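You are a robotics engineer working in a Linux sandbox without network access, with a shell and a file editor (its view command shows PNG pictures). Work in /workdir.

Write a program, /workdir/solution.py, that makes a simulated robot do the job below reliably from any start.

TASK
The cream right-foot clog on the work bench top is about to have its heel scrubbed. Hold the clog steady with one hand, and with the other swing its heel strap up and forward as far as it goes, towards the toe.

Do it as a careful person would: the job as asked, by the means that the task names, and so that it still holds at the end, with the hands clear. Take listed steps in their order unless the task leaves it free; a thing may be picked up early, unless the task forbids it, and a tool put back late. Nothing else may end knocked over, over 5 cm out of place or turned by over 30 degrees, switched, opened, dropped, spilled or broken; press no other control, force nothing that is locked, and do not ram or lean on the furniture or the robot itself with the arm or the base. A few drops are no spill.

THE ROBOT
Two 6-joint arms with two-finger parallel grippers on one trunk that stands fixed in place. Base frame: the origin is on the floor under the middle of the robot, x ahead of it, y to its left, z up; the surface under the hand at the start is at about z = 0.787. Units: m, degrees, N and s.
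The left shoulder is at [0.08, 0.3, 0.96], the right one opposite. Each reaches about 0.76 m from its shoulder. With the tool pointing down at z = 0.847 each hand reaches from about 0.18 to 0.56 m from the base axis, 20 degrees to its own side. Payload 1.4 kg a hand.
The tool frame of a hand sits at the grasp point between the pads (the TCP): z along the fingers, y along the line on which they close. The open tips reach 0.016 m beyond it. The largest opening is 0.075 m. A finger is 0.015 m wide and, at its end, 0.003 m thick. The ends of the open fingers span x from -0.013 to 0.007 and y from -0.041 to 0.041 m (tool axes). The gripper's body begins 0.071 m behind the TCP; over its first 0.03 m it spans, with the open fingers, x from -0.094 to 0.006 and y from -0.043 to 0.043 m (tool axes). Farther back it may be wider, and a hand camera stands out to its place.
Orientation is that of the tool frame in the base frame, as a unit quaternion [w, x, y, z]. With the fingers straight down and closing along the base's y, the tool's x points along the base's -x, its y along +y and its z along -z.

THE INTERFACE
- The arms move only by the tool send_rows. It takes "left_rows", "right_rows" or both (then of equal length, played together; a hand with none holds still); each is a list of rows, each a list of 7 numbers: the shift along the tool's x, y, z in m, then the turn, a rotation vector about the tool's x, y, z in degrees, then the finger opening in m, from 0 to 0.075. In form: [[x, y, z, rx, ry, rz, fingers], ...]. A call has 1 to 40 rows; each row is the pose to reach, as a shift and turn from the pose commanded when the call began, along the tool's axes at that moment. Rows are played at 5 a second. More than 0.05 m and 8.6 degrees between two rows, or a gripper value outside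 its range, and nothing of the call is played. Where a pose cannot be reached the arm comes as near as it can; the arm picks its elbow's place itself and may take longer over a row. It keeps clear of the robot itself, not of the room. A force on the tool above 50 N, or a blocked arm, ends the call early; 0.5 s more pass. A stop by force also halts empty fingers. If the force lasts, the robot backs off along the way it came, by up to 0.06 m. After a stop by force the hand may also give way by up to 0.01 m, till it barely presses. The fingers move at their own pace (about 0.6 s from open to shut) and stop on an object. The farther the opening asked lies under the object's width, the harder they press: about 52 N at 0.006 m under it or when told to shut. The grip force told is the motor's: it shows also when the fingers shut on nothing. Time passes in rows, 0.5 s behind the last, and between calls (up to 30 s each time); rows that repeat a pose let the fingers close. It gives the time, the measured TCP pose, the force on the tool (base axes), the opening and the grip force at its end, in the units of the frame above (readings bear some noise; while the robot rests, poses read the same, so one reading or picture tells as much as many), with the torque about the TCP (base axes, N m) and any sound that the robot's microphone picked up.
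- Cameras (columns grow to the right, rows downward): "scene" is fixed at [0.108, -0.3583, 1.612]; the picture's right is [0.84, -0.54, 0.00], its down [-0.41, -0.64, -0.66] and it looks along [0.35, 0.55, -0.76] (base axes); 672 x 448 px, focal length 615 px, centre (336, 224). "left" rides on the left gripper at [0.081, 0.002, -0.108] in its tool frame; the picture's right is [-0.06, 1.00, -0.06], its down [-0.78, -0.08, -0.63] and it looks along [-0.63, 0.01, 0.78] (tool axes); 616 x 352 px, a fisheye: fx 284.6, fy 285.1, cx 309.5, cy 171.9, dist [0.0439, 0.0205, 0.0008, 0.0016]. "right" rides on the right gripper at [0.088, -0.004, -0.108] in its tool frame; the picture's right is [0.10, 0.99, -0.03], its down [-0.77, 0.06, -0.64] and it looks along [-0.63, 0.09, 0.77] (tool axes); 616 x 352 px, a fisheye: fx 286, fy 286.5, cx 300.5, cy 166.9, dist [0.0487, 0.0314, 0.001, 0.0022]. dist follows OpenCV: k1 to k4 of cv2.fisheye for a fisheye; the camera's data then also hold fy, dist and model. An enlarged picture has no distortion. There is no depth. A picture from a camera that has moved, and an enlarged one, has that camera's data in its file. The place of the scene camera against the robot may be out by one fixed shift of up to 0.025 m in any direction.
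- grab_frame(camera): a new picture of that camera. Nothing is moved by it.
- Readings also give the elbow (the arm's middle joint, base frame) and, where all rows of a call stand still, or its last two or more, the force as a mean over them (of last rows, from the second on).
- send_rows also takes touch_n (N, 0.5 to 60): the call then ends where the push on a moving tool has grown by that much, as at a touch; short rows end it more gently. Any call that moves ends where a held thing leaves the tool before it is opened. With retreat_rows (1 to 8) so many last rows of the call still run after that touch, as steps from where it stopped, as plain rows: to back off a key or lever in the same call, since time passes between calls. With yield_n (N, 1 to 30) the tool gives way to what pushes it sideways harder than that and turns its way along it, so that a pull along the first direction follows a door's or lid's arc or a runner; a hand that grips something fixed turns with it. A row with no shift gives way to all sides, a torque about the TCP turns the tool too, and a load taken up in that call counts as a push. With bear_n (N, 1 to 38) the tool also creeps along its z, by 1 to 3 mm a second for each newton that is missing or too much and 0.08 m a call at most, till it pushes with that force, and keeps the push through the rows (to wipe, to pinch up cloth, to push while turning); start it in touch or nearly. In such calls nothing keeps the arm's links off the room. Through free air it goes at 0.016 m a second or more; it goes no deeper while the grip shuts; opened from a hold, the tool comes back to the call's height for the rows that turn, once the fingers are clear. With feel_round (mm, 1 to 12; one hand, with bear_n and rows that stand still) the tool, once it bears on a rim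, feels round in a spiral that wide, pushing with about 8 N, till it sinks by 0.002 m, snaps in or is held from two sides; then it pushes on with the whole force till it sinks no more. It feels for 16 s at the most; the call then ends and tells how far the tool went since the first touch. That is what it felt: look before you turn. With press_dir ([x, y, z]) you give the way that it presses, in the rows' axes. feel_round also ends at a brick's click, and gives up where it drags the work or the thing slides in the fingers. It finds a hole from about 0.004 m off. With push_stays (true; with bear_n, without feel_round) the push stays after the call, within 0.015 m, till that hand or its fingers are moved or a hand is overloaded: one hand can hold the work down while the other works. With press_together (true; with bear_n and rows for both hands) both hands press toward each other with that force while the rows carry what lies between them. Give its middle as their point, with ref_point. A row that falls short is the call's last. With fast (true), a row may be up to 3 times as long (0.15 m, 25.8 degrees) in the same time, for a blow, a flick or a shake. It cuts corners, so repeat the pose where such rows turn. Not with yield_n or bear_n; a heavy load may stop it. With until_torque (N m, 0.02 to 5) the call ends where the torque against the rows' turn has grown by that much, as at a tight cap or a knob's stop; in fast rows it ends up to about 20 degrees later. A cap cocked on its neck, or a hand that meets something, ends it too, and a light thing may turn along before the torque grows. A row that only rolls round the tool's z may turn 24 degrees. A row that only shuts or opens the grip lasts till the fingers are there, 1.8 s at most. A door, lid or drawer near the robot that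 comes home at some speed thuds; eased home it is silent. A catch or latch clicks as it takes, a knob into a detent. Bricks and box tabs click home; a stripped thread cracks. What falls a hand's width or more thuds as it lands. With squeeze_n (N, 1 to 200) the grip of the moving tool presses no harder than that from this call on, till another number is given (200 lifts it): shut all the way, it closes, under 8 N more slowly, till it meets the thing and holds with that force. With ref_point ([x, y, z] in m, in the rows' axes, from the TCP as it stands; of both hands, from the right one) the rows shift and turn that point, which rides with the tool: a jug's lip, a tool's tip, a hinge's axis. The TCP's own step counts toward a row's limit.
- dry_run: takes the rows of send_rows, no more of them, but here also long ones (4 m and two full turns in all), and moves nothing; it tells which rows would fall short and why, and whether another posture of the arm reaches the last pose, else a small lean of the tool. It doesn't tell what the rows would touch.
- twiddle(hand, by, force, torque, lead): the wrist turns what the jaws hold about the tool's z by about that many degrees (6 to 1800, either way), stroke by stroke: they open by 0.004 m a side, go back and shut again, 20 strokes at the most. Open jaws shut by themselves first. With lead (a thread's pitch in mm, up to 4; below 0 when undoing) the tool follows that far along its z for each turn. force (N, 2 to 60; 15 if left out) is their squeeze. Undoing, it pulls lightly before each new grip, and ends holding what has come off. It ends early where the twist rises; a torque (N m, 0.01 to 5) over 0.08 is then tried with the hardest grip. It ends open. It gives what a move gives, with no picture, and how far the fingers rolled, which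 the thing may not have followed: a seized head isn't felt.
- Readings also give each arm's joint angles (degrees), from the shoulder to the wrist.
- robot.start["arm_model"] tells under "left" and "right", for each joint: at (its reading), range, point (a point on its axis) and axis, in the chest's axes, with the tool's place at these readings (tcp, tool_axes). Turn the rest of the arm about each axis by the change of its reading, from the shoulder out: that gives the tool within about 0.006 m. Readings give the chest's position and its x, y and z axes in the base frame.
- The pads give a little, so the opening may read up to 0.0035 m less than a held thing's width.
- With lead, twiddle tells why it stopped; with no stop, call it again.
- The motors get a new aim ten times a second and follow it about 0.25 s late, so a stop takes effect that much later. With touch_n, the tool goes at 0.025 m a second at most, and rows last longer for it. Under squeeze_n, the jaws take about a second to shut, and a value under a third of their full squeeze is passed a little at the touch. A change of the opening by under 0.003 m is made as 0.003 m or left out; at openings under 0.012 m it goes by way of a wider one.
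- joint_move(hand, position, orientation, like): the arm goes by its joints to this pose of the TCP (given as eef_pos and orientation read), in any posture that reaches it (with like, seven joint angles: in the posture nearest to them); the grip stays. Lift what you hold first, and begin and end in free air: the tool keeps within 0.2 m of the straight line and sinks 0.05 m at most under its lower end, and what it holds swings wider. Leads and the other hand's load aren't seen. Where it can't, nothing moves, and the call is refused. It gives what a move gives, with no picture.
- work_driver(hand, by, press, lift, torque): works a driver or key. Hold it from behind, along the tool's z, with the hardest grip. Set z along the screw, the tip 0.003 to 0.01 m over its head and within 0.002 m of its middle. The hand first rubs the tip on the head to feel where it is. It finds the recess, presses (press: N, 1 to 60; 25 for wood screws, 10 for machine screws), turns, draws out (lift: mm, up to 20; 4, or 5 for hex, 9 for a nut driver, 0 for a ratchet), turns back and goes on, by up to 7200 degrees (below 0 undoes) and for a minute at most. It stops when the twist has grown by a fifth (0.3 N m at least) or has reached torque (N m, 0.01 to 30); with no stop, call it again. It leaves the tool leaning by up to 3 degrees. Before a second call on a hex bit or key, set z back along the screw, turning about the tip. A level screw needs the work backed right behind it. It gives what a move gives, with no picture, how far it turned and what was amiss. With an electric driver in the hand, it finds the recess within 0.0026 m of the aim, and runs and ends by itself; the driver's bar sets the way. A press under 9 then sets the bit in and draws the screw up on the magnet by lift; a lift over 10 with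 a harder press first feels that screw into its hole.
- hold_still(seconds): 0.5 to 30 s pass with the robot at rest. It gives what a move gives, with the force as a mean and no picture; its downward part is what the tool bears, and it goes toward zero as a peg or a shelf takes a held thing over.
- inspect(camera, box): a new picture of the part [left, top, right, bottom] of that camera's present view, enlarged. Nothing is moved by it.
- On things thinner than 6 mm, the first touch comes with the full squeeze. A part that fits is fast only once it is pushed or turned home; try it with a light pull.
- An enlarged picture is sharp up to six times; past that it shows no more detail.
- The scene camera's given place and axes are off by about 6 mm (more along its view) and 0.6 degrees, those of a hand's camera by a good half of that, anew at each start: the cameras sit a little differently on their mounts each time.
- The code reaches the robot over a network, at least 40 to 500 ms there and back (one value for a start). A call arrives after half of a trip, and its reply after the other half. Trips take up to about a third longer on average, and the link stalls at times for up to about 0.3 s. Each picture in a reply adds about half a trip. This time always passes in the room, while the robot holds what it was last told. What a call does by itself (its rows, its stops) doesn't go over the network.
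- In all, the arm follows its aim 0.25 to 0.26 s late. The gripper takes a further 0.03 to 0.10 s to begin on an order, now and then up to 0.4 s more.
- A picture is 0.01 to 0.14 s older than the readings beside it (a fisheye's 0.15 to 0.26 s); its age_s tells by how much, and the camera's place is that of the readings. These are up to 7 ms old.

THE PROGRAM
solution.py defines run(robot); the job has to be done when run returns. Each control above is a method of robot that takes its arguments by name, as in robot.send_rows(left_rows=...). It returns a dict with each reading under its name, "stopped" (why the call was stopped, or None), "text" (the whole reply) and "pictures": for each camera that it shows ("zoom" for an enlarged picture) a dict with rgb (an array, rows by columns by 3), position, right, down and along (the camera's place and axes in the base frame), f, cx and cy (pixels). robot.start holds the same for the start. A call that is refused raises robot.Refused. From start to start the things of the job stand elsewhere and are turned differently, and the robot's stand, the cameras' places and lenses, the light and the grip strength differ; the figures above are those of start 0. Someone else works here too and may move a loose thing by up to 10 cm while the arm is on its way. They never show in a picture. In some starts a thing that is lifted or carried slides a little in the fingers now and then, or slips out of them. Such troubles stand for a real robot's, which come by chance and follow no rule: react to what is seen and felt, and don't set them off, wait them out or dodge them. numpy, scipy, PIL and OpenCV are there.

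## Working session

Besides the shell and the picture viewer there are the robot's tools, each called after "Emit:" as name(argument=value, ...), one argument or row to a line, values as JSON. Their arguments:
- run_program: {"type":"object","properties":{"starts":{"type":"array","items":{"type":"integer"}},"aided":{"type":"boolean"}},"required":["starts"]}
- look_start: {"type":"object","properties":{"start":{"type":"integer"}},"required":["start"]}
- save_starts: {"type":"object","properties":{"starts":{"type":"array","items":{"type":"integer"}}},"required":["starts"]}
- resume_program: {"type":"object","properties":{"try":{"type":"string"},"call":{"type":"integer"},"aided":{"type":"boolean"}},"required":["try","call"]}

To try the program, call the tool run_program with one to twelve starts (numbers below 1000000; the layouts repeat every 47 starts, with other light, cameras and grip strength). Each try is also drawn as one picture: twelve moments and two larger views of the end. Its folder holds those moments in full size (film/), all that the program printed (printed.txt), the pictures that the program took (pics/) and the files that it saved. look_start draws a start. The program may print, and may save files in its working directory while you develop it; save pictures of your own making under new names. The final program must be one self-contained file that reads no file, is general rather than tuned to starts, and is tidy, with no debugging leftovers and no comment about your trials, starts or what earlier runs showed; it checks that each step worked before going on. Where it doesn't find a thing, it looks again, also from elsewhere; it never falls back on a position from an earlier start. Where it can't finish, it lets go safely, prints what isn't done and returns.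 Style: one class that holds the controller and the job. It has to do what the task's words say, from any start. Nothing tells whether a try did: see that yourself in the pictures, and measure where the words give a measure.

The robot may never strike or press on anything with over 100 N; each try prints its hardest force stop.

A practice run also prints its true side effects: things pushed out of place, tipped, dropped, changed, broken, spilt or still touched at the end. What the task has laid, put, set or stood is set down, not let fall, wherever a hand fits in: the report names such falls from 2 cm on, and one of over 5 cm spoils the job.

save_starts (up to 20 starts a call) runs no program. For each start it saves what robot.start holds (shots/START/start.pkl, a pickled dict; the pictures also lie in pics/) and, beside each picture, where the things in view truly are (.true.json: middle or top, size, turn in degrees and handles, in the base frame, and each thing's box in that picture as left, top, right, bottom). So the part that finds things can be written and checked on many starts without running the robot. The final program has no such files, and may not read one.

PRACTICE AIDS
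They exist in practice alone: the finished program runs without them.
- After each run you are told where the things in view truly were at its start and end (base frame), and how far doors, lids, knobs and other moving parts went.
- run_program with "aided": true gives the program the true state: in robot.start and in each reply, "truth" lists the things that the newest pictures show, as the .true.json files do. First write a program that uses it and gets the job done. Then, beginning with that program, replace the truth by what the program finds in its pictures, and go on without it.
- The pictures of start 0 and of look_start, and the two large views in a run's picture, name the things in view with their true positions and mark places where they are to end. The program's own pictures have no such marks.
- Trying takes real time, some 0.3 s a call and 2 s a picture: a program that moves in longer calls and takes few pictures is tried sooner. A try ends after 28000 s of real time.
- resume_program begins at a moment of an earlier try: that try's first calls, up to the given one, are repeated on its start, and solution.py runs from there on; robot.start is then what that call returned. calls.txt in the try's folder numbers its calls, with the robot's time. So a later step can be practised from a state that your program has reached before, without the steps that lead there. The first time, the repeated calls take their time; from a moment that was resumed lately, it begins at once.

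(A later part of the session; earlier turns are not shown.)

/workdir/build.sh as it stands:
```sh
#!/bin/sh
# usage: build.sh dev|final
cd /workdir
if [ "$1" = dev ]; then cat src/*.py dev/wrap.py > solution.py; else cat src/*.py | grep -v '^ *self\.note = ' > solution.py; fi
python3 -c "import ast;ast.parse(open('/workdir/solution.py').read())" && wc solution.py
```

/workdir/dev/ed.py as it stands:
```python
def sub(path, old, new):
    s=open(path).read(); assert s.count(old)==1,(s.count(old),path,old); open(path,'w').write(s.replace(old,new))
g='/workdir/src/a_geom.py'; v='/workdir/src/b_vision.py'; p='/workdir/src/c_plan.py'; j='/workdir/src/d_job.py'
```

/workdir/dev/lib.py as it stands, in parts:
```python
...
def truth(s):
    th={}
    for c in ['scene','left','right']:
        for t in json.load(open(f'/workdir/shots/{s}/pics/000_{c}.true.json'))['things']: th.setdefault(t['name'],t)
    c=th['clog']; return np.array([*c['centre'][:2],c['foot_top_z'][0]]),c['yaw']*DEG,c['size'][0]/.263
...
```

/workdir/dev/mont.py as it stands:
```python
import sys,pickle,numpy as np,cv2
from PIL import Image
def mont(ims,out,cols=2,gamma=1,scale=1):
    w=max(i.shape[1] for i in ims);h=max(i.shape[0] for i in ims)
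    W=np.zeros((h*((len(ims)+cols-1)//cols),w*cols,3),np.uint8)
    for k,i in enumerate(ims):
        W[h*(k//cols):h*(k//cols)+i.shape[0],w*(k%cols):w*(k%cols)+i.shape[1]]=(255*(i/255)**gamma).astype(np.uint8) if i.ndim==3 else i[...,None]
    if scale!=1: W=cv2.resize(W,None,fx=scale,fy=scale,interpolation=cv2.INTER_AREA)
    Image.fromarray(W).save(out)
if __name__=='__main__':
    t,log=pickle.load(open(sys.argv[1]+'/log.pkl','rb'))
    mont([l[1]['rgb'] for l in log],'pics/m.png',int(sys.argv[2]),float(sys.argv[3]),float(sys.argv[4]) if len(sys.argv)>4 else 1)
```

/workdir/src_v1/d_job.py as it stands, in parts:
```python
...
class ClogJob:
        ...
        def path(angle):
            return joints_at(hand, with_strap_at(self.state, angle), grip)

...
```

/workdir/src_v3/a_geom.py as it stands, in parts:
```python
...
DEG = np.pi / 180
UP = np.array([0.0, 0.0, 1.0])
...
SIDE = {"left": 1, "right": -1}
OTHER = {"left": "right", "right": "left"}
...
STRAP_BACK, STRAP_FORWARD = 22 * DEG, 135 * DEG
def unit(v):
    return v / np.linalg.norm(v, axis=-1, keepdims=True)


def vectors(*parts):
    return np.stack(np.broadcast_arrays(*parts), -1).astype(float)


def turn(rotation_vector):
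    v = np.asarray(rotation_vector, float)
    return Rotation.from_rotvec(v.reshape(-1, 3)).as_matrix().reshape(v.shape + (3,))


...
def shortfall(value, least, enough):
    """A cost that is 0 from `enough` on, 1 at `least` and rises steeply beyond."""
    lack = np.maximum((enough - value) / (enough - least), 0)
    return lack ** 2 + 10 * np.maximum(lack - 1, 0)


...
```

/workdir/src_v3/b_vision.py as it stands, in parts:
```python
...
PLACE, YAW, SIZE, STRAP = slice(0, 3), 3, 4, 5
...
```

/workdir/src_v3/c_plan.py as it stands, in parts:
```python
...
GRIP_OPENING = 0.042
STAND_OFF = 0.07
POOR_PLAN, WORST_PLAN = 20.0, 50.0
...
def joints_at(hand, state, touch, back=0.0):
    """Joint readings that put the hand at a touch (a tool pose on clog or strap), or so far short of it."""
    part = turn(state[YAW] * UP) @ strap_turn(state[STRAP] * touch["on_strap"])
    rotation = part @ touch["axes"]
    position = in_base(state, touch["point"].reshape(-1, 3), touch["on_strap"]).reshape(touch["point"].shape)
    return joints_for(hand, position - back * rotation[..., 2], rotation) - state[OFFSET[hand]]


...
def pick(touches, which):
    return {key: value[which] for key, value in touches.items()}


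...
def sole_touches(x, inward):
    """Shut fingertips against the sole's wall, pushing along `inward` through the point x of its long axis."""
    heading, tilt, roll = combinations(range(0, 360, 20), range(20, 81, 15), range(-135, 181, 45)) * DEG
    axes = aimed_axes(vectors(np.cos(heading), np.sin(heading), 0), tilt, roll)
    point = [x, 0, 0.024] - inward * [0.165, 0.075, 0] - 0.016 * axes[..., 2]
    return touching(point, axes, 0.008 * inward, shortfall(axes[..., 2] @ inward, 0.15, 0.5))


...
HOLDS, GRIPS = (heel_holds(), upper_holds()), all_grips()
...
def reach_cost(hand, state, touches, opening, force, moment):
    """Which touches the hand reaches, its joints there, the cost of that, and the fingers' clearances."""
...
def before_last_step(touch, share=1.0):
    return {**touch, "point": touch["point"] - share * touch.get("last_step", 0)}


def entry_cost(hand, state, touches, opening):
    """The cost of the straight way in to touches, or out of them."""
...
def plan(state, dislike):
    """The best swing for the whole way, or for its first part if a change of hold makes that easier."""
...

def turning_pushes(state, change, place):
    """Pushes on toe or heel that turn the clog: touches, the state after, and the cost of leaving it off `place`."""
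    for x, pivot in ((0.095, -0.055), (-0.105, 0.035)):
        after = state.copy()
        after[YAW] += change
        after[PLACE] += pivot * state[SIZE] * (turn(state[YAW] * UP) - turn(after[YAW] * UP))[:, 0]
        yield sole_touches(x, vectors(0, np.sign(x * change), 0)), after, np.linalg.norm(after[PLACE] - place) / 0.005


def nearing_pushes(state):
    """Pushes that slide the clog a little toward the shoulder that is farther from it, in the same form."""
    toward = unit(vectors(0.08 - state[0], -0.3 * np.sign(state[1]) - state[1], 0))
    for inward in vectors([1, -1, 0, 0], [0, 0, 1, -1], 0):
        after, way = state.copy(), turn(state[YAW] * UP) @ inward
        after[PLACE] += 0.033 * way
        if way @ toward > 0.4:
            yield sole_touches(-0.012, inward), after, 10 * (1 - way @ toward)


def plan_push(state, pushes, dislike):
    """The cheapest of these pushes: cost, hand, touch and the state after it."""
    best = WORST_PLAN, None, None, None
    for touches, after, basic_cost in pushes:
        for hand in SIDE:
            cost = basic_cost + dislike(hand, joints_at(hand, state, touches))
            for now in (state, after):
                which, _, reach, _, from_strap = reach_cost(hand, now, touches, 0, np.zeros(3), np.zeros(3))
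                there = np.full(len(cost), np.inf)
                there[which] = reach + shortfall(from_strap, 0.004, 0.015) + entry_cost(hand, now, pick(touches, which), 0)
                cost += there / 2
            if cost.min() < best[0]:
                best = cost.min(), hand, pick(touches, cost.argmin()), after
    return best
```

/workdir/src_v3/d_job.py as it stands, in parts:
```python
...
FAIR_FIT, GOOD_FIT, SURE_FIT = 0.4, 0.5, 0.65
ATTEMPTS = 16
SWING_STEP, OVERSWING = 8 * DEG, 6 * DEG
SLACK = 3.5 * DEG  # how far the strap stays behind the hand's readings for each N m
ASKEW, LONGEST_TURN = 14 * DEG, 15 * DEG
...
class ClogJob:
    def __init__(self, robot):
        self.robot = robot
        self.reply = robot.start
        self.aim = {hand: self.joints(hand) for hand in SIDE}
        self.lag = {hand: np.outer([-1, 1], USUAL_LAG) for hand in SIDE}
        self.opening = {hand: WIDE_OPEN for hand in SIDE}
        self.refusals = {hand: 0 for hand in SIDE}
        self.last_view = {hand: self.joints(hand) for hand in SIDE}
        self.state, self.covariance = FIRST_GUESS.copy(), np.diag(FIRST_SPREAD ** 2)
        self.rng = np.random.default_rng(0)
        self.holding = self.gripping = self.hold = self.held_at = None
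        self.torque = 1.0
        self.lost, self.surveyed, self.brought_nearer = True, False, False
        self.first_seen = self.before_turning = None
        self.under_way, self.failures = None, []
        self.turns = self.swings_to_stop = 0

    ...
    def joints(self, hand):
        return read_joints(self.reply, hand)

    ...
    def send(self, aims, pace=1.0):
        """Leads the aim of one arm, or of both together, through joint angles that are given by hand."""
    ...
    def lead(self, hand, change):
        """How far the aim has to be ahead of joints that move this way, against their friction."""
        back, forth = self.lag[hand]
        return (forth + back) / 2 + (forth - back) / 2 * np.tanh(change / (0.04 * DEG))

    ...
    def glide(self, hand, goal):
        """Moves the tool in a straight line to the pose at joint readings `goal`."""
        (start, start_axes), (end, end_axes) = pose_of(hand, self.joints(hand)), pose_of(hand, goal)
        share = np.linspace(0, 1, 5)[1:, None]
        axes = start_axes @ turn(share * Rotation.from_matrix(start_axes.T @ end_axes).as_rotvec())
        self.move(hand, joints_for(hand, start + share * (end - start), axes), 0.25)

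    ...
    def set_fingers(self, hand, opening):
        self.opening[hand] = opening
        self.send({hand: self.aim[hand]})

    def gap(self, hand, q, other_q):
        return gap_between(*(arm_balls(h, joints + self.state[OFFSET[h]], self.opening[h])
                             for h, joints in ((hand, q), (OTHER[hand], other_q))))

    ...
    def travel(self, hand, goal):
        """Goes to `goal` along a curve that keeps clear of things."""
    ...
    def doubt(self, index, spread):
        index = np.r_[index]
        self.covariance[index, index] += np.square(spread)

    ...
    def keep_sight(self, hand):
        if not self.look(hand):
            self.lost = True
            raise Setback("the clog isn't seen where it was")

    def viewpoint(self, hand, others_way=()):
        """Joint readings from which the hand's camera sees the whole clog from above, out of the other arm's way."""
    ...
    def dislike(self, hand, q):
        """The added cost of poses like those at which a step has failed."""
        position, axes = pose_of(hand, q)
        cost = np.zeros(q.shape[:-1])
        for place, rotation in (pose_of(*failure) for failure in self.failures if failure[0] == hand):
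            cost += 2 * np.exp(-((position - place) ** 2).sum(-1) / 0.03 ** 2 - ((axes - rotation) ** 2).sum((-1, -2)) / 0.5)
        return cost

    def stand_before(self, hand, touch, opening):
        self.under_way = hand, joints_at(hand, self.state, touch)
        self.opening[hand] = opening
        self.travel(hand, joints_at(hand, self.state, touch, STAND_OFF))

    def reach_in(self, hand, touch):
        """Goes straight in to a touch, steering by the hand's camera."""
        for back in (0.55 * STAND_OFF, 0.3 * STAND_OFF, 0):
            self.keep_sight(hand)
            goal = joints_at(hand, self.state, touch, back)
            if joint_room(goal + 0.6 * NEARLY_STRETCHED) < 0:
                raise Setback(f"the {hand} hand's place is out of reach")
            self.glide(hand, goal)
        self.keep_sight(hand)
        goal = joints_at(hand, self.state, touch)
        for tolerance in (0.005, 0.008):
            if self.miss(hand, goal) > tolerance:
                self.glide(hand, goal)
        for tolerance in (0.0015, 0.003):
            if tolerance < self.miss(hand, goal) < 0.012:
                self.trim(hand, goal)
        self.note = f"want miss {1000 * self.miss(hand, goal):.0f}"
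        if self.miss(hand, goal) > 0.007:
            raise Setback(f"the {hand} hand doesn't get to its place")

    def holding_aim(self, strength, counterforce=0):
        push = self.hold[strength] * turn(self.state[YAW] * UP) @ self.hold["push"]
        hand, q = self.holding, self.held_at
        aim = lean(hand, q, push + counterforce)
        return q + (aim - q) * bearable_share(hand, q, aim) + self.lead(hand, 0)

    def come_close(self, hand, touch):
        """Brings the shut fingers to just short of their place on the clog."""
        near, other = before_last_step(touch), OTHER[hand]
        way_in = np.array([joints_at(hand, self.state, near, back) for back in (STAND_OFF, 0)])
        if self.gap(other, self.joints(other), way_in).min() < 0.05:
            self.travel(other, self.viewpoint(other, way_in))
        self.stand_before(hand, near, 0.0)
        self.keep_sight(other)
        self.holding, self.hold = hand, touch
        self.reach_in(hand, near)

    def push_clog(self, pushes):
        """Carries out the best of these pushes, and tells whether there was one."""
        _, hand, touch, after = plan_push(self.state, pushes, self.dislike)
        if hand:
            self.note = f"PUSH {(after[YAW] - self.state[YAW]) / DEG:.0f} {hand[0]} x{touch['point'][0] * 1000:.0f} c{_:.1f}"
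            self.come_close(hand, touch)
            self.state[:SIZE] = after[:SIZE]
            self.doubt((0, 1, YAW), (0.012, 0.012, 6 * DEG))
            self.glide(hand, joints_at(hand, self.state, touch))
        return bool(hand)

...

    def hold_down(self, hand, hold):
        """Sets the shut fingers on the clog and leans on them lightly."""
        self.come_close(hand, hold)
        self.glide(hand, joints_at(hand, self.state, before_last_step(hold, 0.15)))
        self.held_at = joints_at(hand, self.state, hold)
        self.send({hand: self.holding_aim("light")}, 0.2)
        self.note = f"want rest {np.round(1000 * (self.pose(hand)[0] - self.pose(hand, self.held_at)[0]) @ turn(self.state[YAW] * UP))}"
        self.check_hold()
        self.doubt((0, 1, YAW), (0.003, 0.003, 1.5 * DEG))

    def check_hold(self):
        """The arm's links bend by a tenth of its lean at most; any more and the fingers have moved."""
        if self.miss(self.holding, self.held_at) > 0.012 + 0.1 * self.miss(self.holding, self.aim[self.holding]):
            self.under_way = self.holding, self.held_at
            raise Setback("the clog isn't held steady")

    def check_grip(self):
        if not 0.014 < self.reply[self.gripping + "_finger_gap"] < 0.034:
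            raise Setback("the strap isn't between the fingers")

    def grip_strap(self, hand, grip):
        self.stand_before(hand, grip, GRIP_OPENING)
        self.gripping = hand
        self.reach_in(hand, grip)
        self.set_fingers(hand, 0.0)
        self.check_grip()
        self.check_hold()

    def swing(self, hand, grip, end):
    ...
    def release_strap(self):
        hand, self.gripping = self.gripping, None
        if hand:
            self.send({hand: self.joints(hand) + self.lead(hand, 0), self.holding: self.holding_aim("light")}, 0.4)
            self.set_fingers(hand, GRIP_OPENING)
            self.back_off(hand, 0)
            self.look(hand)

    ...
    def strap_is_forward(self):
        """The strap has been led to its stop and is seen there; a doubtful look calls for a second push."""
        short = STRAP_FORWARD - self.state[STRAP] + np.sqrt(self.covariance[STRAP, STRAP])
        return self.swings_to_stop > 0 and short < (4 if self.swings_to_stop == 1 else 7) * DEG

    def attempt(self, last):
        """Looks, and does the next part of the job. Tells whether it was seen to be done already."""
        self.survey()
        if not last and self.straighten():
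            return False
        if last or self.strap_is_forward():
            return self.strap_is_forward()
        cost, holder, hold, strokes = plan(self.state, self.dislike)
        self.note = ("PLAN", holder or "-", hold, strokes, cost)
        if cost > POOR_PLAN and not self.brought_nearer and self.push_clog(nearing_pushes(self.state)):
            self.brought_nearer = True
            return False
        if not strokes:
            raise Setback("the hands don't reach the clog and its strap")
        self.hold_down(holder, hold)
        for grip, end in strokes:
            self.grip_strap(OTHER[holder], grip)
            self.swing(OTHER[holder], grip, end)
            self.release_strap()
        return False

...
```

View /workdir/runs/031_start1005/film.png

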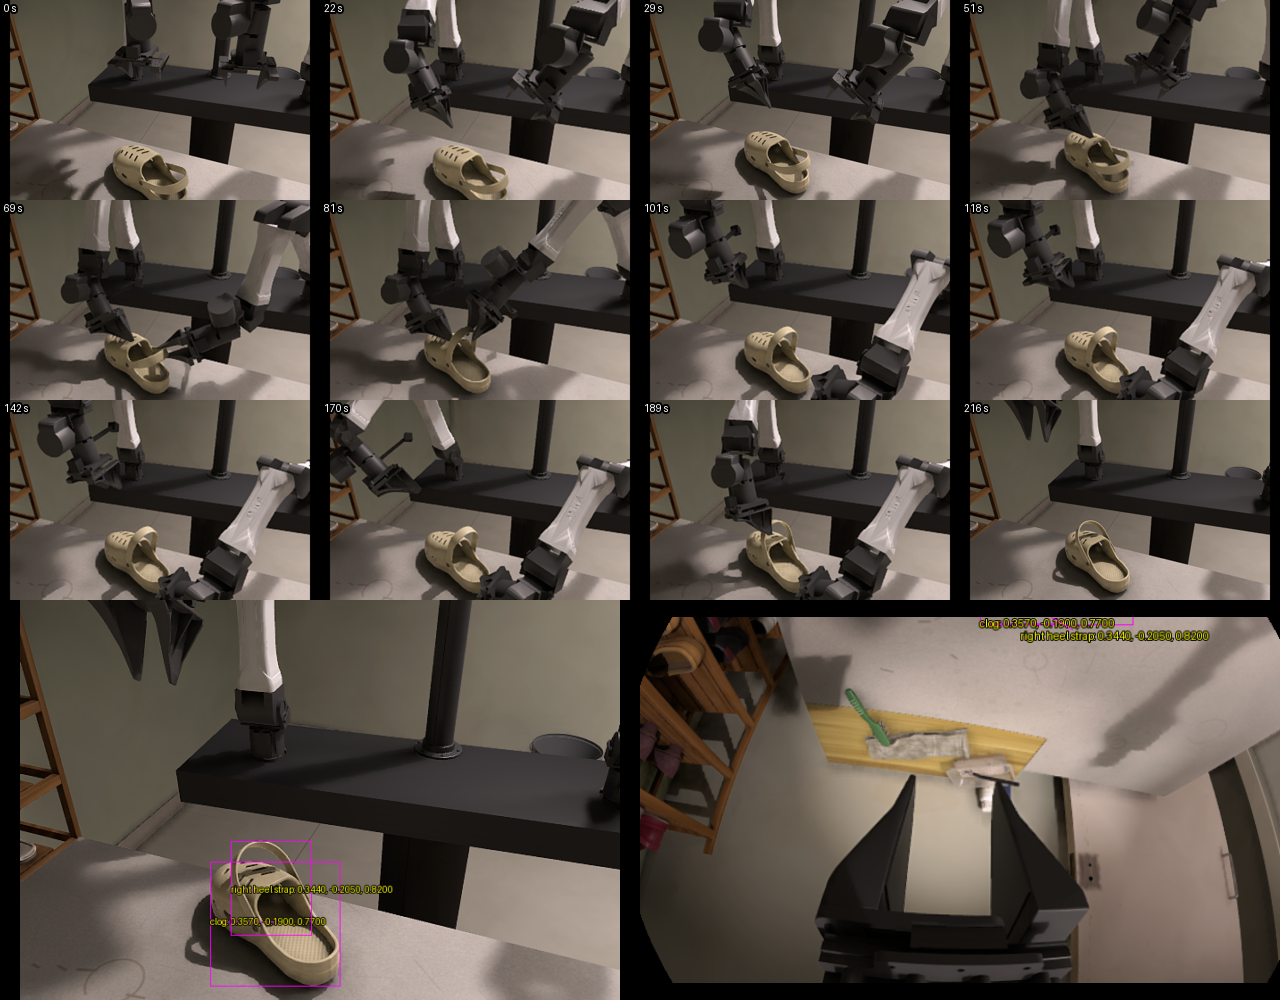

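```bash
cd /workdir && cp solution.py solution_031.py; cat dev/lib.py dev/t_plan.py; ls runs/031_start1005; sed -n 1,12p runs/031_start1005/calls.txt | cut -c1-200
```

```text
import sys,json,time,pickle,glob
for f in sorted(glob.glob('/workdir/src/*.py')): exec(compile(open(f).read(),f,'exec'))
from mont import mont
def truth(s):
    th={}
    for c in ['scene','left','right']:
        for t in json.load(open(f'/workdir/shots/{s}/pics/000_{c}.true.json'))['things']: th.setdefault(t['name'],t)
    c=th['clog']; return np.array([*c['centre'][:2],c['foot_top_z'][0]]),c['yaw']*DEG,c['size'][0]/.263
def draw(shot,state,size=300,text='',crop=True):
    P,S,N=outline(shot,state); uv=to_pixels(shot,state,in_base(state,P,S)) if len(P) else np.array([[0,0],[600,400.]])
    lo,hi=(uv.min(0)-20,uv.max(0)+20) if crop else (np.zeros(2),np.array(shot['light'].shape[::-1])); k=size/(hi-lo).max()
    g=(255*(shot['rgb']/255)**0.75).astype(np.uint8)
    im=cv2.warpAffine(g,np.array([[k,0,-k*lo[0]],[0,k,-k*lo[1]]]),(size,size if crop else int(hi[1]*k)),flags=cv2.INTER_CUBIC)
    for p in uv: cv2.circle(im,tuple(np.round((p-lo)*k*16).astype(int).tolist()),16,(255,0,0),-1,cv2.LINE_AA,4)
    cv2.putText(im,text,(3,14),0,.45,(0,255,255),1)
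    return im
from lib import *
from multiprocessing import Pool
def desc(h,st):
    if h is None: return 'NONE'
    tip=h['point']+.016*h['axes'][:,2]; z=h['axes'][:,2]
    out='H(%d,%d a%d t%d)'%(tip[0]*1e3,tip[1]*1e3,np.arctan2(z[1],z[0])/DEG,round(-np.arcsin(z[2])/DEG))
    for g,e in st:
        gz=g['axes'][:,2]
        out+=' %d:(y%d p%d w%d)'%(round(e/DEG),g['point'][1]*1e3,np.arctan2(gz[1],gz[0])/DEG,round(np.arccos(min(1,abs(g['axes'][2,1])))/DEG))
    return out
def one(n):
    o,yaw,s=truth(n%47)
    if n>46:
        g=np.random.default_rng(n); a=g.uniform(0,6.3); o=o+g.uniform(.03,.1)*np.array([np.cos(a),np.sin(a),0]); yaw+=g.uniform(-14,14)*DEG
    st=np.r_[o,yaw,s,STRAP_BACK,np.zeros(30)]; t=time.time()
    c,h,H,S=plan(st,lambda h,q:np.zeros(q.shape[:-1]))
    return c,'%d %s %d %s %.1f %s %.0fs'%(n,o.round(2),round(yaw/DEG),(h or "-")[0],c,desc(H,S),time.time()-t)
if __name__=='__main__':
    R=Pool(2).map(one,[int(a) for a in sys.argv[1:]] or range(141))
    for c,r in R:
        if c>6.5 or len(R)<50: print(r)
calls.txt
film
film.png
pics
printed.txt
solution.py
1 4.0 s send_rows
2 6.3 s send_rows
3 9.1 s send_rows
4 9.1 s grab_frame
5 12.8 s send_rows
6 12.8 s grab_frame
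7 22.5 s send_rows
8 22.5 s grab_frame
9 23.1 s grab_frame
10 25.3 s send_rows
11 25.4 s grab_frame
12 26.8 s send_rows
```

```bash
cd /workdir/dev && export OMP_NUM_THREADS=1 OPENBLAS_NUM_THREADS=1 && cat > t_far.py <<'E'
from lib import *
from t_plan import desc
from multiprocessing import Pool
Z=lambda h,q:np.zeros(q.shape[:-1])
def case(n):
    o,yaw,s=truth(n%47)
    g=np.random.default_rng(n); a=g.uniform(0,6.283); o=o+g.uniform(.03,.1)*np.array([np.cos(a),np.sin(a),0]); yaw+=g.uniform(-14,14)*DEG
    return np.r_[o,yaw,s,STRAP_BACK,np.zeros(30)]
def far(st): return max(np.linalg.norm(st[:3]+[0,0,.08]-[.08,.3*k,.96]) for k in (1,-1))
def one(n):
    st=case(n); out='%d(%d) %s %d d%.2f:'%(n,n%47,st[:3].round(2),st[3]/DEG,far(st))
    for k in range(5):
        c=plan(st,Z)[0]; out+=' %.0f'%c
        if c<=POOR_PLAN: return k,out
        c,h,t,a=plan_push(st,nearing_pushes(st),Z)
        if not h: return 9,out+' nopush'
        out+=' [%s%.0f %s]'%(h[0],c,((a-st)[:2]*1e3).round().astype(int)); st=a
    return 8,out
if __name__=='__main__':
    N=[n for n in range(47,47*11) if far(case(n))>.73]; print(len(N),'of',470)
    R=Pool(2).map(one,N,1)
    for k,r in R:
        if k: print(k,r)
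E
time python3 t_far.py
```

```text
76 of 470
9 66(19) [ 0.74 -0.18  0.73] -124 d0.83: 50 nopush
1 79(32) [ 0.54 -0.35  0.76] 35 d0.81: 50 [r3 [-19  27]] 6
9 102(8) [0.7  0.21 0.65] 108 d0.84: 50 nopush
1 126(32) [ 0.61 -0.33  0.76] 11 d0.83: 50 [r2 [-7 32]] 11
1 149(8) [0.71 0.18 0.65] 91 d0.82: 50 [l4 [  1 -33]] 16
9 162(21) [0.75 0.03 0.66] 34 d0.78: 50 nopush
9 183(42) [ 0.78 -0.04  0.72] 42 d0.80: 50 nopush
1 201(13) [0.68 0.15 0.73] 145 d0.77: 50 [l2 [-19 -27]] 11
1 220(32) [ 0.55 -0.36  0.76] 35 d0.82: 50 [r3 [-19  27]] 9
1 295(13) [0.63 0.18 0.73] 158 d0.75: 50 [l1 [-12 -31]] 12
2 314(32) [ 0.58 -0.37  0.76] 31 d0.85: 50 [r8 [-17  28]] 50 [r2 [-17  28]] 7
9 330(1) [ 0.85 -0.13  0.73] -61 d0.89: 50 nopush
9 337(8) [0.71 0.16 0.65] 106 d0.82: 50 nopush
9 350(21) [ 0.76 -0.03  0.66] 30 d0.79: 50 nopush
1 389(13) [0.68 0.16 0.73] 143 d0.77: 50 [l2 [-20 -27]] 9
9 431(8) [0.75 0.18 0.65] 100 d0.86: 50 [l6 [  6 -32]] 50 nopush
1 483(13) [0.65 0.19 0.73] 145 d0.77: 50 [l2 [-19 -27]] 8
2 491(21) [ 0.72 -0.09  0.66] 24 d0.78: 50 [r27 [-14  30]] 50 [r27 [-14  30]] 7
real	2m12.615s
user	4m15.720s
sys	0m1.947s
```

```bash
cd /workdir/dev && export OMP_NUM_THREADS=1 OPENBLAS_NUM_THREADS=1 && cat > /tmp/e1.py <<'E'
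from ed import *
s=open(p).read(); i=s.index('\n\n\n\n\ndef turning_pushes')
open(p,'w').write(s[:i]+'''


def turning_pushes(state, change, place):
    """Pushes on toe or heel that turn the clog: touches, the state after, and the cost of leaving it off `place`."""
    for x, pivot in ((0.095, -0.055), (-0.105, 0.035)):
        after = state.copy()
        after[YAW] += change
        after[PLACE] += pivot * state[SIZE] * (turn(state[YAW] * UP) - turn(after[YAW] * UP))[:, 0]
        yield sole_touches(x, vectors(0, np.sign(x * change), 0)), after, np.linalg.norm(after[PLACE] - place) / 0.005


def slides(state, shift):
    """Pinches on the strap that slide the clog by `shift`, or by a part of it, in the same form."""
    for share in (1, 0.8, 0.6, 0.4):
        after = state.copy()
        after[PLACE] += share * shift
        yield GRIPS, after, 20 * (1 - share) + (GRIPS["twist"] / 0.15) ** 2


def plan_shift(state, ways, dislike):
    """The cheapest of these ways to move the clog: cost, hand, touch and the state after it."""
    best = WORST_PLAN, None, None, None
    for (touches, after, basic_cost), hand in itertools.product(ways, SIDE):
        opening = GRIP_OPENING if touches is GRIPS else 0
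        cost = basic_cost + dislike(hand, joints_at(hand, state, touches))
        for now in (state, after):
            which, _, reach, from_clog, from_strap = reach_cost(hand, now, touches, opening, np.zeros(3), np.zeros(3))
            there = np.full(len(cost), np.inf)
            there[which] = (reach + shortfall(from_clog if opening else from_strap, 0.004, 0.015)
                            + entry_cost(hand, now, pick(touches, which), opening))
            cost += there / 2
        if cost.min() < best[0]:
            best = cost.min(), hand, pick(touches, cost.argmin()), after
    return best


''')
E
python3 - <<'E'
import sys; sys.path.insert(0,'.'); exec(open('/tmp/e1.py').read())
E
sed -i 's/plan_push(st,nearing_pushes(st),Z)/plan_shift(st,slides(st,.04*unit(vectors(.45-st[0],-st[1],0))),Z)/' t_far.py
sed -i 's/^    N=\[n for n in range(47,47\*11) if far(case(n))>.73\]/    N=[int(a) for a in sys.argv[1:]] or [n for n in range(47,47*11) if far(case(n))>.73]/' t_far.py
time python3 t_far.py 66 79 102 126 149 162 183 201 220 295 314 330 337 350 389 431 483 491
```

```text
18 of 470
1 66(19) [ 0.74 -0.18  0.73] -124 d0.83: 50 [r9 [-34  21]] 17
1 79(32) [ 0.54 -0.35  0.76] 35 d0.81: 50 [r0 [-10  39]] 6
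2 102(8) [0.7  0.21 0.65] 108 d0.84: 50 [l2 [-31 -26]] 50 [l1 [-31 -26]] 6
1 126(32) [ 0.61 -0.33  0.76] 11 d0.83: 50 [r0 [-17  36]] 11
1 149(8) [0.71 0.18 0.65] 91 d0.82: 50 [l1 [-33 -23]] 10
1 162(21) [0.75 0.03 0.66] 34 d0.78: 50 [r0 [-40  -4]] 7
1 183(42) [ 0.78 -0.04  0.72] 42 d0.80: 50 [r0 [-40   4]] 4
1 201(13) [0.68 0.15 0.73] 145 d0.77: 50 [l23 [-34 -22]] 8
1 220(32) [ 0.55 -0.36  0.76] 35 d0.82: 50 [r0 [-10  39]] 8
1 295(13) [0.63 0.18 0.73] 158 d0.75: 50 [l16 [-29 -28]] 11
2 314(32) [ 0.58 -0.37  0.76] 31 d0.85: 50 [r0 [-14  38]] 50 [r0 [-14  38]] 5
2 330(1) [ 0.85 -0.13  0.73] -61 d0.89: 50 [r2 [-38  12]] 50 [r1 [-38  12]] 10
1 337(8) [0.71 0.16 0.65] 106 d0.82: 50 [l3 [-34 -21]] 12
1 350(21) [ 0.76 -0.03  0.66] 30 d0.79: 50 [r0 [-40   3]] 8
1 389(13) [0.68 0.16 0.73] 143 d0.77: 50 [l17 [-33 -23]] 7
2 431(8) [0.75 0.18 0.65] 100 d0.86: 50 [l3 [-34 -21]] 50 [l3 [-34 -21]] 13
1 483(13) [0.65 0.19 0.73] 145 d0.77: 50 [l9 [-29 -27]] 7
1 491(21) [ 0.72 -0.09  0.66] 24 d0.78: 50 [r0 [-38  12]] 8
real	0m55.282s
user	1m41.476s
sys	0m0.935s
```

```bash
cd /workdir/dev && export OMP_NUM_THREADS=1 OPENBLAS_NUM_THREADS=1 && python3 - <<'E'
from ed import *
s=open(p).read(); a=s.index('def slides('); b=s.index('def plan_shift')
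open(p,'w').write(s[:a]+'''def slides(state, shift):
    """Pinches on the strap and pushes on the sole that slide the clog by about `shift`, in the same form."""
    ways = [(GRIPS, share * shift, (GRIPS["twist"] / 0.15) ** 2) for share in (1, 0.75, 0.5)]
    for inward in vectors([1, -1, 0, 0], [0, 0, 1, -1], 0):
        heading = turn(state[YAW] * UP) @ inward
        if heading @ unit(shift) > 0.8:
            ways.append((sole_touches(-0.012, inward), heading * (heading @ shift), 0))
    for touches, step, cost in ways:
        missing = np.linalg.norm(shift - step) / np.linalg.norm(shift)
        yield touches, np.r_[state[PLACE] + step, state[YAW:]], cost + 15 * missing


'''+s[b:])
s=open(j).read(); a=s.index('    def push_clog('); b=s.index('    def hold_down')
open(j,'w').write(s[:a]+'''    def shift_clog(self, ways):
        """Moves the clog over the bench in the best of these ways, and tells whether there was one."""
        _, hand, touch, after = plan_shift(self.state, ways, self.dislike)
        if not hand or self.shifts >= MOST_SHIFTS:
            return False
        self.note = f"{'DRAG' if touch['on_strap'] else 'PUSH'} {(after[YAW] - self.state[YAW]) / DEG:.0f} {np.round(1000 * (after - self.state)[:2])} {hand[0]} x{touch['point'][0] * 1000:.0f} c{_:.1f}"
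        if touch["on_strap"]:
            self.grip_strap(hand, touch)
        else:
            self.come_close(hand, touch)
        if not self.shifts:
            self.left_at = self.state[PLACE].copy()
        self.shifts += 1
        self.state[[0, 1, YAW]] = after[[0, 1, YAW]]
        self.doubt((0, 1, YAW), (0.012, 0.012, 6 * DEG))
        self.glide(hand, joints_at(hand, self.state, touch))
        return True

    def way_back(self):
        """The shift that takes the clog back to where it stood before the robot moved it."""
        return (self.left_at - self.state[PLACE]) * [1, 1, 0] if self.shifts else np.zeros(3)

    def straighten(self):
        """If the clog has been turned since it was first seen, turns it part of the way back. Tells whether it did."""
        askew = (self.first_seen[YAW] - self.state[YAW] + np.pi) % (2 * np.pi) - np.pi
        change = np.sign(askew) * min(abs(askew) - ASKEW / 3, LONGEST_TURN)
        pushes = turning_pushes(self.state, change, self.state[PLACE] + self.way_back())
        return ASKEW < abs(askew) < 60 * DEG and self.shift_clog(pushes)

    def bring_nearer(self):
        toward = unit(np.r_[EASY_REACH - self.state[:2], 0])
        return np.linalg.norm(self.way_back()) < 0.1 and self.shift_clog(slides(self.state, 0.04 * toward))

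    def put_back(self):
        return np.linalg.norm(self.way_back()) > 0.03 and self.shift_clog(slides(self.state, self.way_back()))

'''+s[b:])
sub(j,'''        self.lost, self.surveyed, self.brought_nearer = True, False, False
        self.first_seen = self.before_turning = None''','''        self.lost, self.surveyed = True, False
        self.first_seen = self.left_at = None''')
sub(j,'self.turns = self.swings_to_stop = 0','self.shifts = self.swings_to_stop = 0')
sub(j,'ATTEMPTS = 16\n','ATTEMPTS, MOST_SHIFTS = 20, 10\nEASY_REACH = np.array([0.45, 0.0])\n')
sub(j,'''        if last or self.strap_is_forward():
            return self.strap_is_forward()
''','''        if last or self.strap_is_forward():
            return self.strap_is_forward() and (last or not self.put_back())
''')
sub(j,'''        if cost > POOR_PLAN and not self.brought_nearer and self.push_clog(nearing_pushes(self.state)):
            self.brought_nearer = True
            return False''','''        if cost > POOR_PLAN and self.bring_nearer():
            return False''')
sub(j,'''        self.set_fingers(hand, 0.0)
        self.check_grip()
        self.check_hold()
''','''        self.set_fingers(hand, 0.0)
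        self.check_grip()
''')
sub(j,'''            self.grip_strap(OTHER[holder], grip)
''','''            self.grip_strap(OTHER[holder], grip)
            self.check_hold()
''')
sub(j,'''            self.send({hand: self.joints(hand) + self.lead(hand, 0), self.holding: self.holding_aim("light")}, 0.4)
''','''            holder = {self.holding: self.holding_aim("light")} if self.holding else {}
            self.send({hand: self.joints(hand) + self.lead(hand, 0), **holder}, 0.4)
''')
s=open(j).read(); a=s.index('    def stand_before('); b=s.index('    def reach_in')
open(j,'w').write(s[:a]+'''    def stand_before(self, hand, touch, opening):
        """Goes to where the straight way in to a touch begins. An idle other hand steps aside and watches."""
        other = OTHER[hand]
        way_in = np.array([joints_at(hand, self.state, touch, back) for back in (STAND_OFF, 0)])
        if not self.holding and self.gap(other, self.joints(other), way_in).min() < 0.05:
            self.travel(other, self.viewpoint(other, way_in))
        self.under_way, self.opening[hand] = (hand, way_in[1]), opening
        self.travel(hand, way_in[0])
        if not self.holding:
            self.keep_sight(other)

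'''+s[b:])
s=open(j).read(); a=s.index('        near, other = before_last_step(touch)'); b=s.index('    def shift_clog')
open(j,'w').write(s[:a]+'''        self.stand_before(hand, before_last_step(touch), 0.0)
        self.holding, self.hold = hand, touch
        self.reach_in(hand, before_last_step(touch))

'''+s[b:])
E
cd /workdir; python3 - <<'E'
import glob,re
E
grep -n "self.gripping\b" src/d_job.py; ./build.sh dev
```

```text
26:        self.holding = self.gripping = self.hold = self.held_at = None
65:                let_go = self.reply["stopped"] or trouble and hand not in (self.holding, self.gripping)
163:        seen = share >= (FAIR_FIT if self.gripping else GOOD_FIT)
327:        if not 0.014 < self.reply[self.gripping + "_finger_gap"] < 0.034:
332:        self.gripping = hand
374:        hand, self.gripping = self.gripping, None
 1250  7973 64687 solution.py
```

Emit:
run_program(
  starts=[60,102,1005,1011],
  aided=true,
)

```text
start 60: the program ran to its end; ended at 219 s after 132 calls; force stops 0; side effects: none; picture: runs/032_start60/film.png
truly, at the start (base frame, m): clog middle [0.613, 0.154, 0.773], turned 146.0 degrees; right heel strap middle [0.676, 0.114, 0.799], turned to 22.0 degrees (shut 8.0, open 135.0)
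truly, at the end (base frame, m): clog middle [0.557, 0.158, 0.773], turned 157.0 degrees; right heel strap middle [0.542, 0.166, 0.818], turned to 135.0 degrees (shut 8.0, open 135.0)
truly, parts that move: right heel strap turns from 8 (shut) to 135 (open) degrees: 22 at the start, 22 to 135 on the way, 135 at the end; polish drawer slides from 0 (shut) to 321 (open) mm: 0 at the start, 0 to 0 on the way, 0 at the end; brush drawer slides from 0 (shut) to 321 (open) mm: 0 at the start, 0 to 0 on the way, 0 at the end; flip lid turns from 0 (shut) to 175 (open) degrees: 172 at the start, 172 to 172 on the way, 172 at the end
Setback: the clog isn't seen where it was
The heel strap is right forward.

start 102: the program ran to its end; ended at 151 s after 90 calls; force stops 0; side effects: none; picture: runs/032_start102/film.png
truly, at the start (base frame, m): clog middle [0.665, 0.152, 0.693], turned 99.0 degrees; right heel strap middle [0.678, 0.08, 0.718], turned to 22.0 degrees (shut 8.0, open 135.0)
truly, at the end (base frame, m): clog middle [0.666, 0.15, 0.693], turned 106.0 degrees; right heel strap middle [0.664, 0.166, 0.737], turned to 135.0 degrees (shut 8.0, open 135.0)
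truly, parts that move: right heel strap turns from 8 (shut) to 135 (open) degrees: 22 at the start, 22 to 135 on the way, 135 at the end; polish drawer slides from 0 (shut) to 313 (open) mm: 0 at the start, 0 to 0 on the way, 0 at the end; brush drawer slides from 0 (shut) to 313 (open) mm: 0 at the start, 0 to 0 on the way, 0 at the end; flip lid turns from 0 (shut) to 175 (open) degrees: 172 at the start, 172 to 172 on the way, 172 at the end
The heel strap is right forward.

start 1005: the program ran to its end; ended at 167 s after 111 calls; force stops 0; side effects: none; picture: runs/032_start1005/film.png
truly, at the start (base frame, m): clog middle [0.411, -0.136, 0.77], turned -120.0 degrees; right heel strap middle [0.451, -0.063, 0.799], turned to 22.0 degrees (shut 8.0, open 135.0); polish drawer middle [0.483, -0.296, 0.609], slid to 0.0 (shut 0.0, open 0.358)
truly, at the end (base frame, m): clog middle [0.399, -0.057, 0.77], turned -120.0 degrees; right heel strap middle [0.388, -0.072, 0.82], turned to 135.0 degrees (shut 8.0, open 135.0)
truly, parts that move: right heel strap turns from 8 (shut) to 135 (open) degrees: 22 at the start, 21.7 to 135 on the way, 135 at the end; polish drawer slides from 0 (shut) to 358 (open) mm: 0 at the start, 0 to 0 on the way, 0 at the end; brush drawer slides from 0 (shut) to 358 (open) mm: 51 at the start, 51 to 51 on the way, 51 at the end
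Setback: the clog isn't seen where it was
The heel strap is right forward.

start 1011: the program ran to its end; ended at 165 s after 104 calls; force stops 0; side effects: none; picture: runs/032_start1011/film.png
truly, at the start (base frame, m): clog middle [0.415, -0.068, 0.831], turned 33.0 degrees; right heel strap middle [0.346, -0.115, 0.86], turned to 22.0 degrees (shut 8.0, open 135.0); brush drawer middle [0.53, 0.253, 0.661], slid to 0.0529 (shut 0.0, open 0.358)
truly, at the end (base frame, m): clog middle [0.464, -0.147, 0.831], turned 26.0 degrees; right heel strap middle [0.482, -0.141, 0.881], turned to 135.0 degrees (shut 8.0, open 135.0)
truly, parts that move: right heel strap turns from 8 (shut) to 135 (open) degrees: 22 at the start, 22 to 135 on the way, 135 at the end; brush drawer slides from 0 (shut) to 358 (open) mm: 52.9 at the start, 52.9 to 52.9 on the way, 52.9 at the end; polish drawer slides from 0 (shut) to 358 (open) mm: 0 at the start, 0 to 0 on the way, 0 at the end
Setback: the clog isn't seen where it was
The heel strap is right forward.
```

```bash
cd /workdir && cat > dev/force.py <<'E'
_plan = plan; _N = [0]
def plan(state, dislike):
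    _N[0] += 1
    return (50, None, None, []) if _N[0] <= 2 else _plan(state, dislike)
E
cat src/*.py dev/wrap.py dev/force.py > solution.py
```

```text
(no output)
```

Emit:
run_program(
  starts=[60,102,66,68,79,42,1,40],
  aided=true,
)

```text
start 60: the program ran to its end; ended at 243 s after 153 calls; force stops 0; side effects: none; picture: runs/033_start60/film.png
truly, at the start (base frame, m): clog middle [0.613, 0.154, 0.773], turned 146.0 degrees; right heel strap middle [0.676, 0.114, 0.799], turned to 22.0 degrees (shut 8.0, open 135.0)
truly, at the end (base frame, m): clog middle [0.619, 0.137, 0.773], turned 152.0 degrees; right heel strap middle [0.605, 0.146, 0.818], turned to 135.0 degrees (shut 8.0, open 135.0)
truly, parts that move: right heel strap turns from 8 (shut) to 135 (open) degrees: 22 at the start, 22 to 135 on the way, 135 at the end; brush drawer slides from 0 (shut) to 321 (open) mm: 0 at the start, 0 to 0 on the way, 0 at the end; polish drawer slides from 0 (shut) to 321 (open) mm: 0 at the start, 0 to 0 on the way, 0 at the end; flip lid turns from 0 (shut) to 175 (open) degrees: 172 at the start, 172 to 172 on the way, 172 at the end
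The heel strap is right forward.

start 102: the program ran to its end; ended at 228 s after 150 calls; force stops 0; side effects: none; picture: runs/033_start102/film.png
truly, at the start (base frame, m): clog middle [0.665, 0.152, 0.693], turned 99.0 degrees; right heel strap middle [0.678, 0.08, 0.718], turned to 22.0 degrees (shut 8.0, open 135.0)
truly, at the end (base frame, m): clog middle [0.667, 0.133, 0.693], turned 101.0 degrees; right heel strap middle [0.665, 0.15, 0.737], turned to 135.0 degrees (shut 8.0, open 135.0)
truly, parts that move: right heel strap turns from 8 (shut) to 135 (open) degrees: 22 at the start, 22 to 135 on the way, 135 at the end; polish drawer slides from 0 (shut) to 313 (open) mm: 0 at the start, 0 to 0 on the way, 0 at the end; brush drawer slides from 0 (shut) to 313 (open) mm: 0 at the start, 0 to 0 on the way, 0 at the end
The heel strap is right forward.

start 66: the program ran to its end; ended at 273 s after 174 calls; force stops 0; side effects: none; picture: runs/033_start66/film.png
truly, at the start (base frame, m): clog middle [0.671, -0.143, 0.78], turned -113.0 degrees; right heel strap middle [0.699, -0.071, 0.806], turned to 22.0 degrees (shut 8.0, open 135.0); polish drawer middle [0.553, -0.184, 0.623], slid to 0.0 (shut 0.0, open 0.33)
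truly, at the end (base frame, m): clog middle [0.717, -0.145, 0.78], turned -108.0 degrees; right heel strap middle [0.709, -0.161, 0.825], turned to 135.0 degrees (shut 8.0, open 135.0)
truly, parts that move: right heel strap turns from 8 (shut) to 135 (open) degrees: 22 at the start, 21.6 to 135 on the way, 135 at the end; polish drawer slides from 0 (shut) to 330 (open) mm: 0 at the start, 0 to 0 on the way, 0 at the end; flip lid turns from 0 (shut) to 175 (open) degrees: 172 at the start, 172 to 172 on the way, 172 at the end
Setback: the clog isn't seen where it was
Setback: the right hand doesn't get to its place
Setback: out of reach, approached as far as the arm can: row 3 (row 3: the arm would meet the other arm; short by 0.014 m and 2.0 degrees)
The heel strap is right forward.

start 68: the program ran to its end; ended at 201 s after 140 calls; force stops 0; side effects: clog was pushed out of place; picture: runs/033_start68/film.png
truly, at the start (base frame, m): clog middle [0.711, 0.011, 0.7], turned 30.0 degrees; right heel strap middle [0.645, -0.029, 0.727], turned to 22.0 degrees (shut 8.0, open 135.0)
truly, at the end (base frame, m): clog middle [0.759, -0.008, 0.7], turned 26.0 degrees; right heel strap middle [0.776, -0.002, 0.746], turned to 135.0 degrees (shut 8.0, open 135.0)
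truly, parts that move: right heel strap turns from 8 (shut) to 135 (open) degrees: 22 at the start, 20.9 to 135 on the way, 135 at the end; flip lid turns from 0 (shut) to 175 (open) degrees: 172 at the start, 172 to 172 on the way, 172 at the end
Setback: the clog isn't seen where it was
Setback: the left hand doesn't get to its place
The heel strap is right forward.

start 79: the program ran to its end; ended at 264 s after 176 calls; force stops 0; side effects: none; picture: runs/033_start79/film.png
truly, at the start (base frame, m): clog middle [0.514, -0.332, 0.801], turned 24.0 degrees; right heel strap middle [0.444, -0.365, 0.828], turned to 22.0 degrees (shut 8.0, open 135.0); brush drawer middle [0.499, 0.326, 0.641], slid to 0.0 (shut 0.0, open 0.33)
truly, at the end (base frame, m): clog middle [0.504, -0.34, 0.801], turned 18.0 degrees; right heel strap middle [0.522, -0.336, 0.847], turned to 135.0 degrees (shut 8.0, open 135.0)
truly, parts that move: right heel strap turns from 8 (shut) to 135 (open) degrees: 22 at the start, 19.9 to 135 on the way, 135 at the end; brush drawer slides from 0 (shut) to 330 (open) mm: 0 at the start, 0 to 0 on the way, 0 at the end; polish drawer slides from 0 (shut) to 330 (open) mm: 0 at the start, 0 to 0 on the way, 0 at the end
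Setback: out of reach, approached as far as the arm can: row 14 (row 14: the arm would meet the robot's body; short by 0.003 m and 1.0 degrees)
Setback: the clog isn't seen where it was
The heel strap is right forward.

start 42: the program ran to its end; ended at 275 s after 150 calls; force stops 0; side effects: none; picture: runs/033_start42/film.png
truly, at the start (base frame, m): clog middle [0.694, -0.008, 0.769], turned 37.0 degrees; right heel strap middle [0.63, -0.059, 0.797], turned to 22.0 degrees (shut 8.0, open 135.0)
truly, at the end (base frame, m): clog middle [0.682, -0.02, 0.769], turned 34.0 degrees; right heel strap middle [0.699, -0.011, 0.818], turned to 134.9 degrees (shut 8.0, open 135.0)
truly, parts that move: right heel strap turns from 8 (shut) to 135 (open) degrees: 22 at the start, 20.7 to 135 on the way, 134.9 at the end; polish drawer slides from 0 (shut) to 355 (open) mm: 0 at the start, 0 to 0 on the way, 0 at the end
The heel strap is right forward.

start 1: the program ran to its end; ended at 192 s after 130 calls; force stops 0; side effects: none; picture: runs/033_start1/film.png
truly, at the start (base frame, m): clog middle [0.756, -0.116, 0.778], turned -71.0 degrees; right heel strap middle [0.73, -0.047, 0.803], turned to 22.0 degrees (shut 8.0, open 135.0); polish drawer middle [0.573, -0.221, 0.623], slid to 0.0 (shut 0.0, open 0.318)
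truly, at the end (base frame, m): clog middle [0.741, -0.107, 0.778], turned -71.0 degrees; right heel strap middle [0.744, -0.123, 0.822], turned to 135.0 degrees (shut 8.0, open 135.0)
truly, parts that move: right heel strap turns from 8 (shut) to 135 (open) degrees: 22 at the start, 22 to 135 on the way, 135 at the end; polish drawer slides from 0 (shut) to 318 (open) mm: 0 at the start, 0 to 0 on the way, 0 at the end; brush drawer slides from 0 (shut) to 318 (open) mm: 0 at the start, 0 to 0 on the way, 0 at the end; flip lid turns from 0 (shut) to 175 (open) degrees: 172 at the start, 172 to 172 on the way, 172 at the end
The heel strap is right forward.

start 40: the program ran to its end; ended at 264 s after 135 calls; force stops 0; side effects: none; picture: runs/033_start40/film.png
truly, at the start (base frame, m): clog middle [0.563, 0.044, 0.785], turned 164.0 degrees; right heel strap middle [0.638, 0.025, 0.811], turned to 22.0 degrees (shut 8.0, open 135.0)
truly, at the end (base frame, m): clog middle [0.53, 0.066, 0.785], turned 157.0 degrees; right heel strap middle [0.515, 0.074, 0.83], turned to 135.0 degrees (shut 8.0, open 135.0)
truly, parts that move: right heel strap turns from 8 (shut) to 135 (open) degrees: 22 at the start, 21.4 to 135 on the way, 135 at the end; polish drawer slides from 0 (shut) to 331 (open) mm: 0 at the start, 0 to 0 on the way, 0 at the end; brush drawer slides from 0 (shut) to 331 (open) mm: 0 at the start, 0 to 0 on the way, 0 at the end
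Setback: the clog isn't seen where it was
The heel strap is right forward.
```

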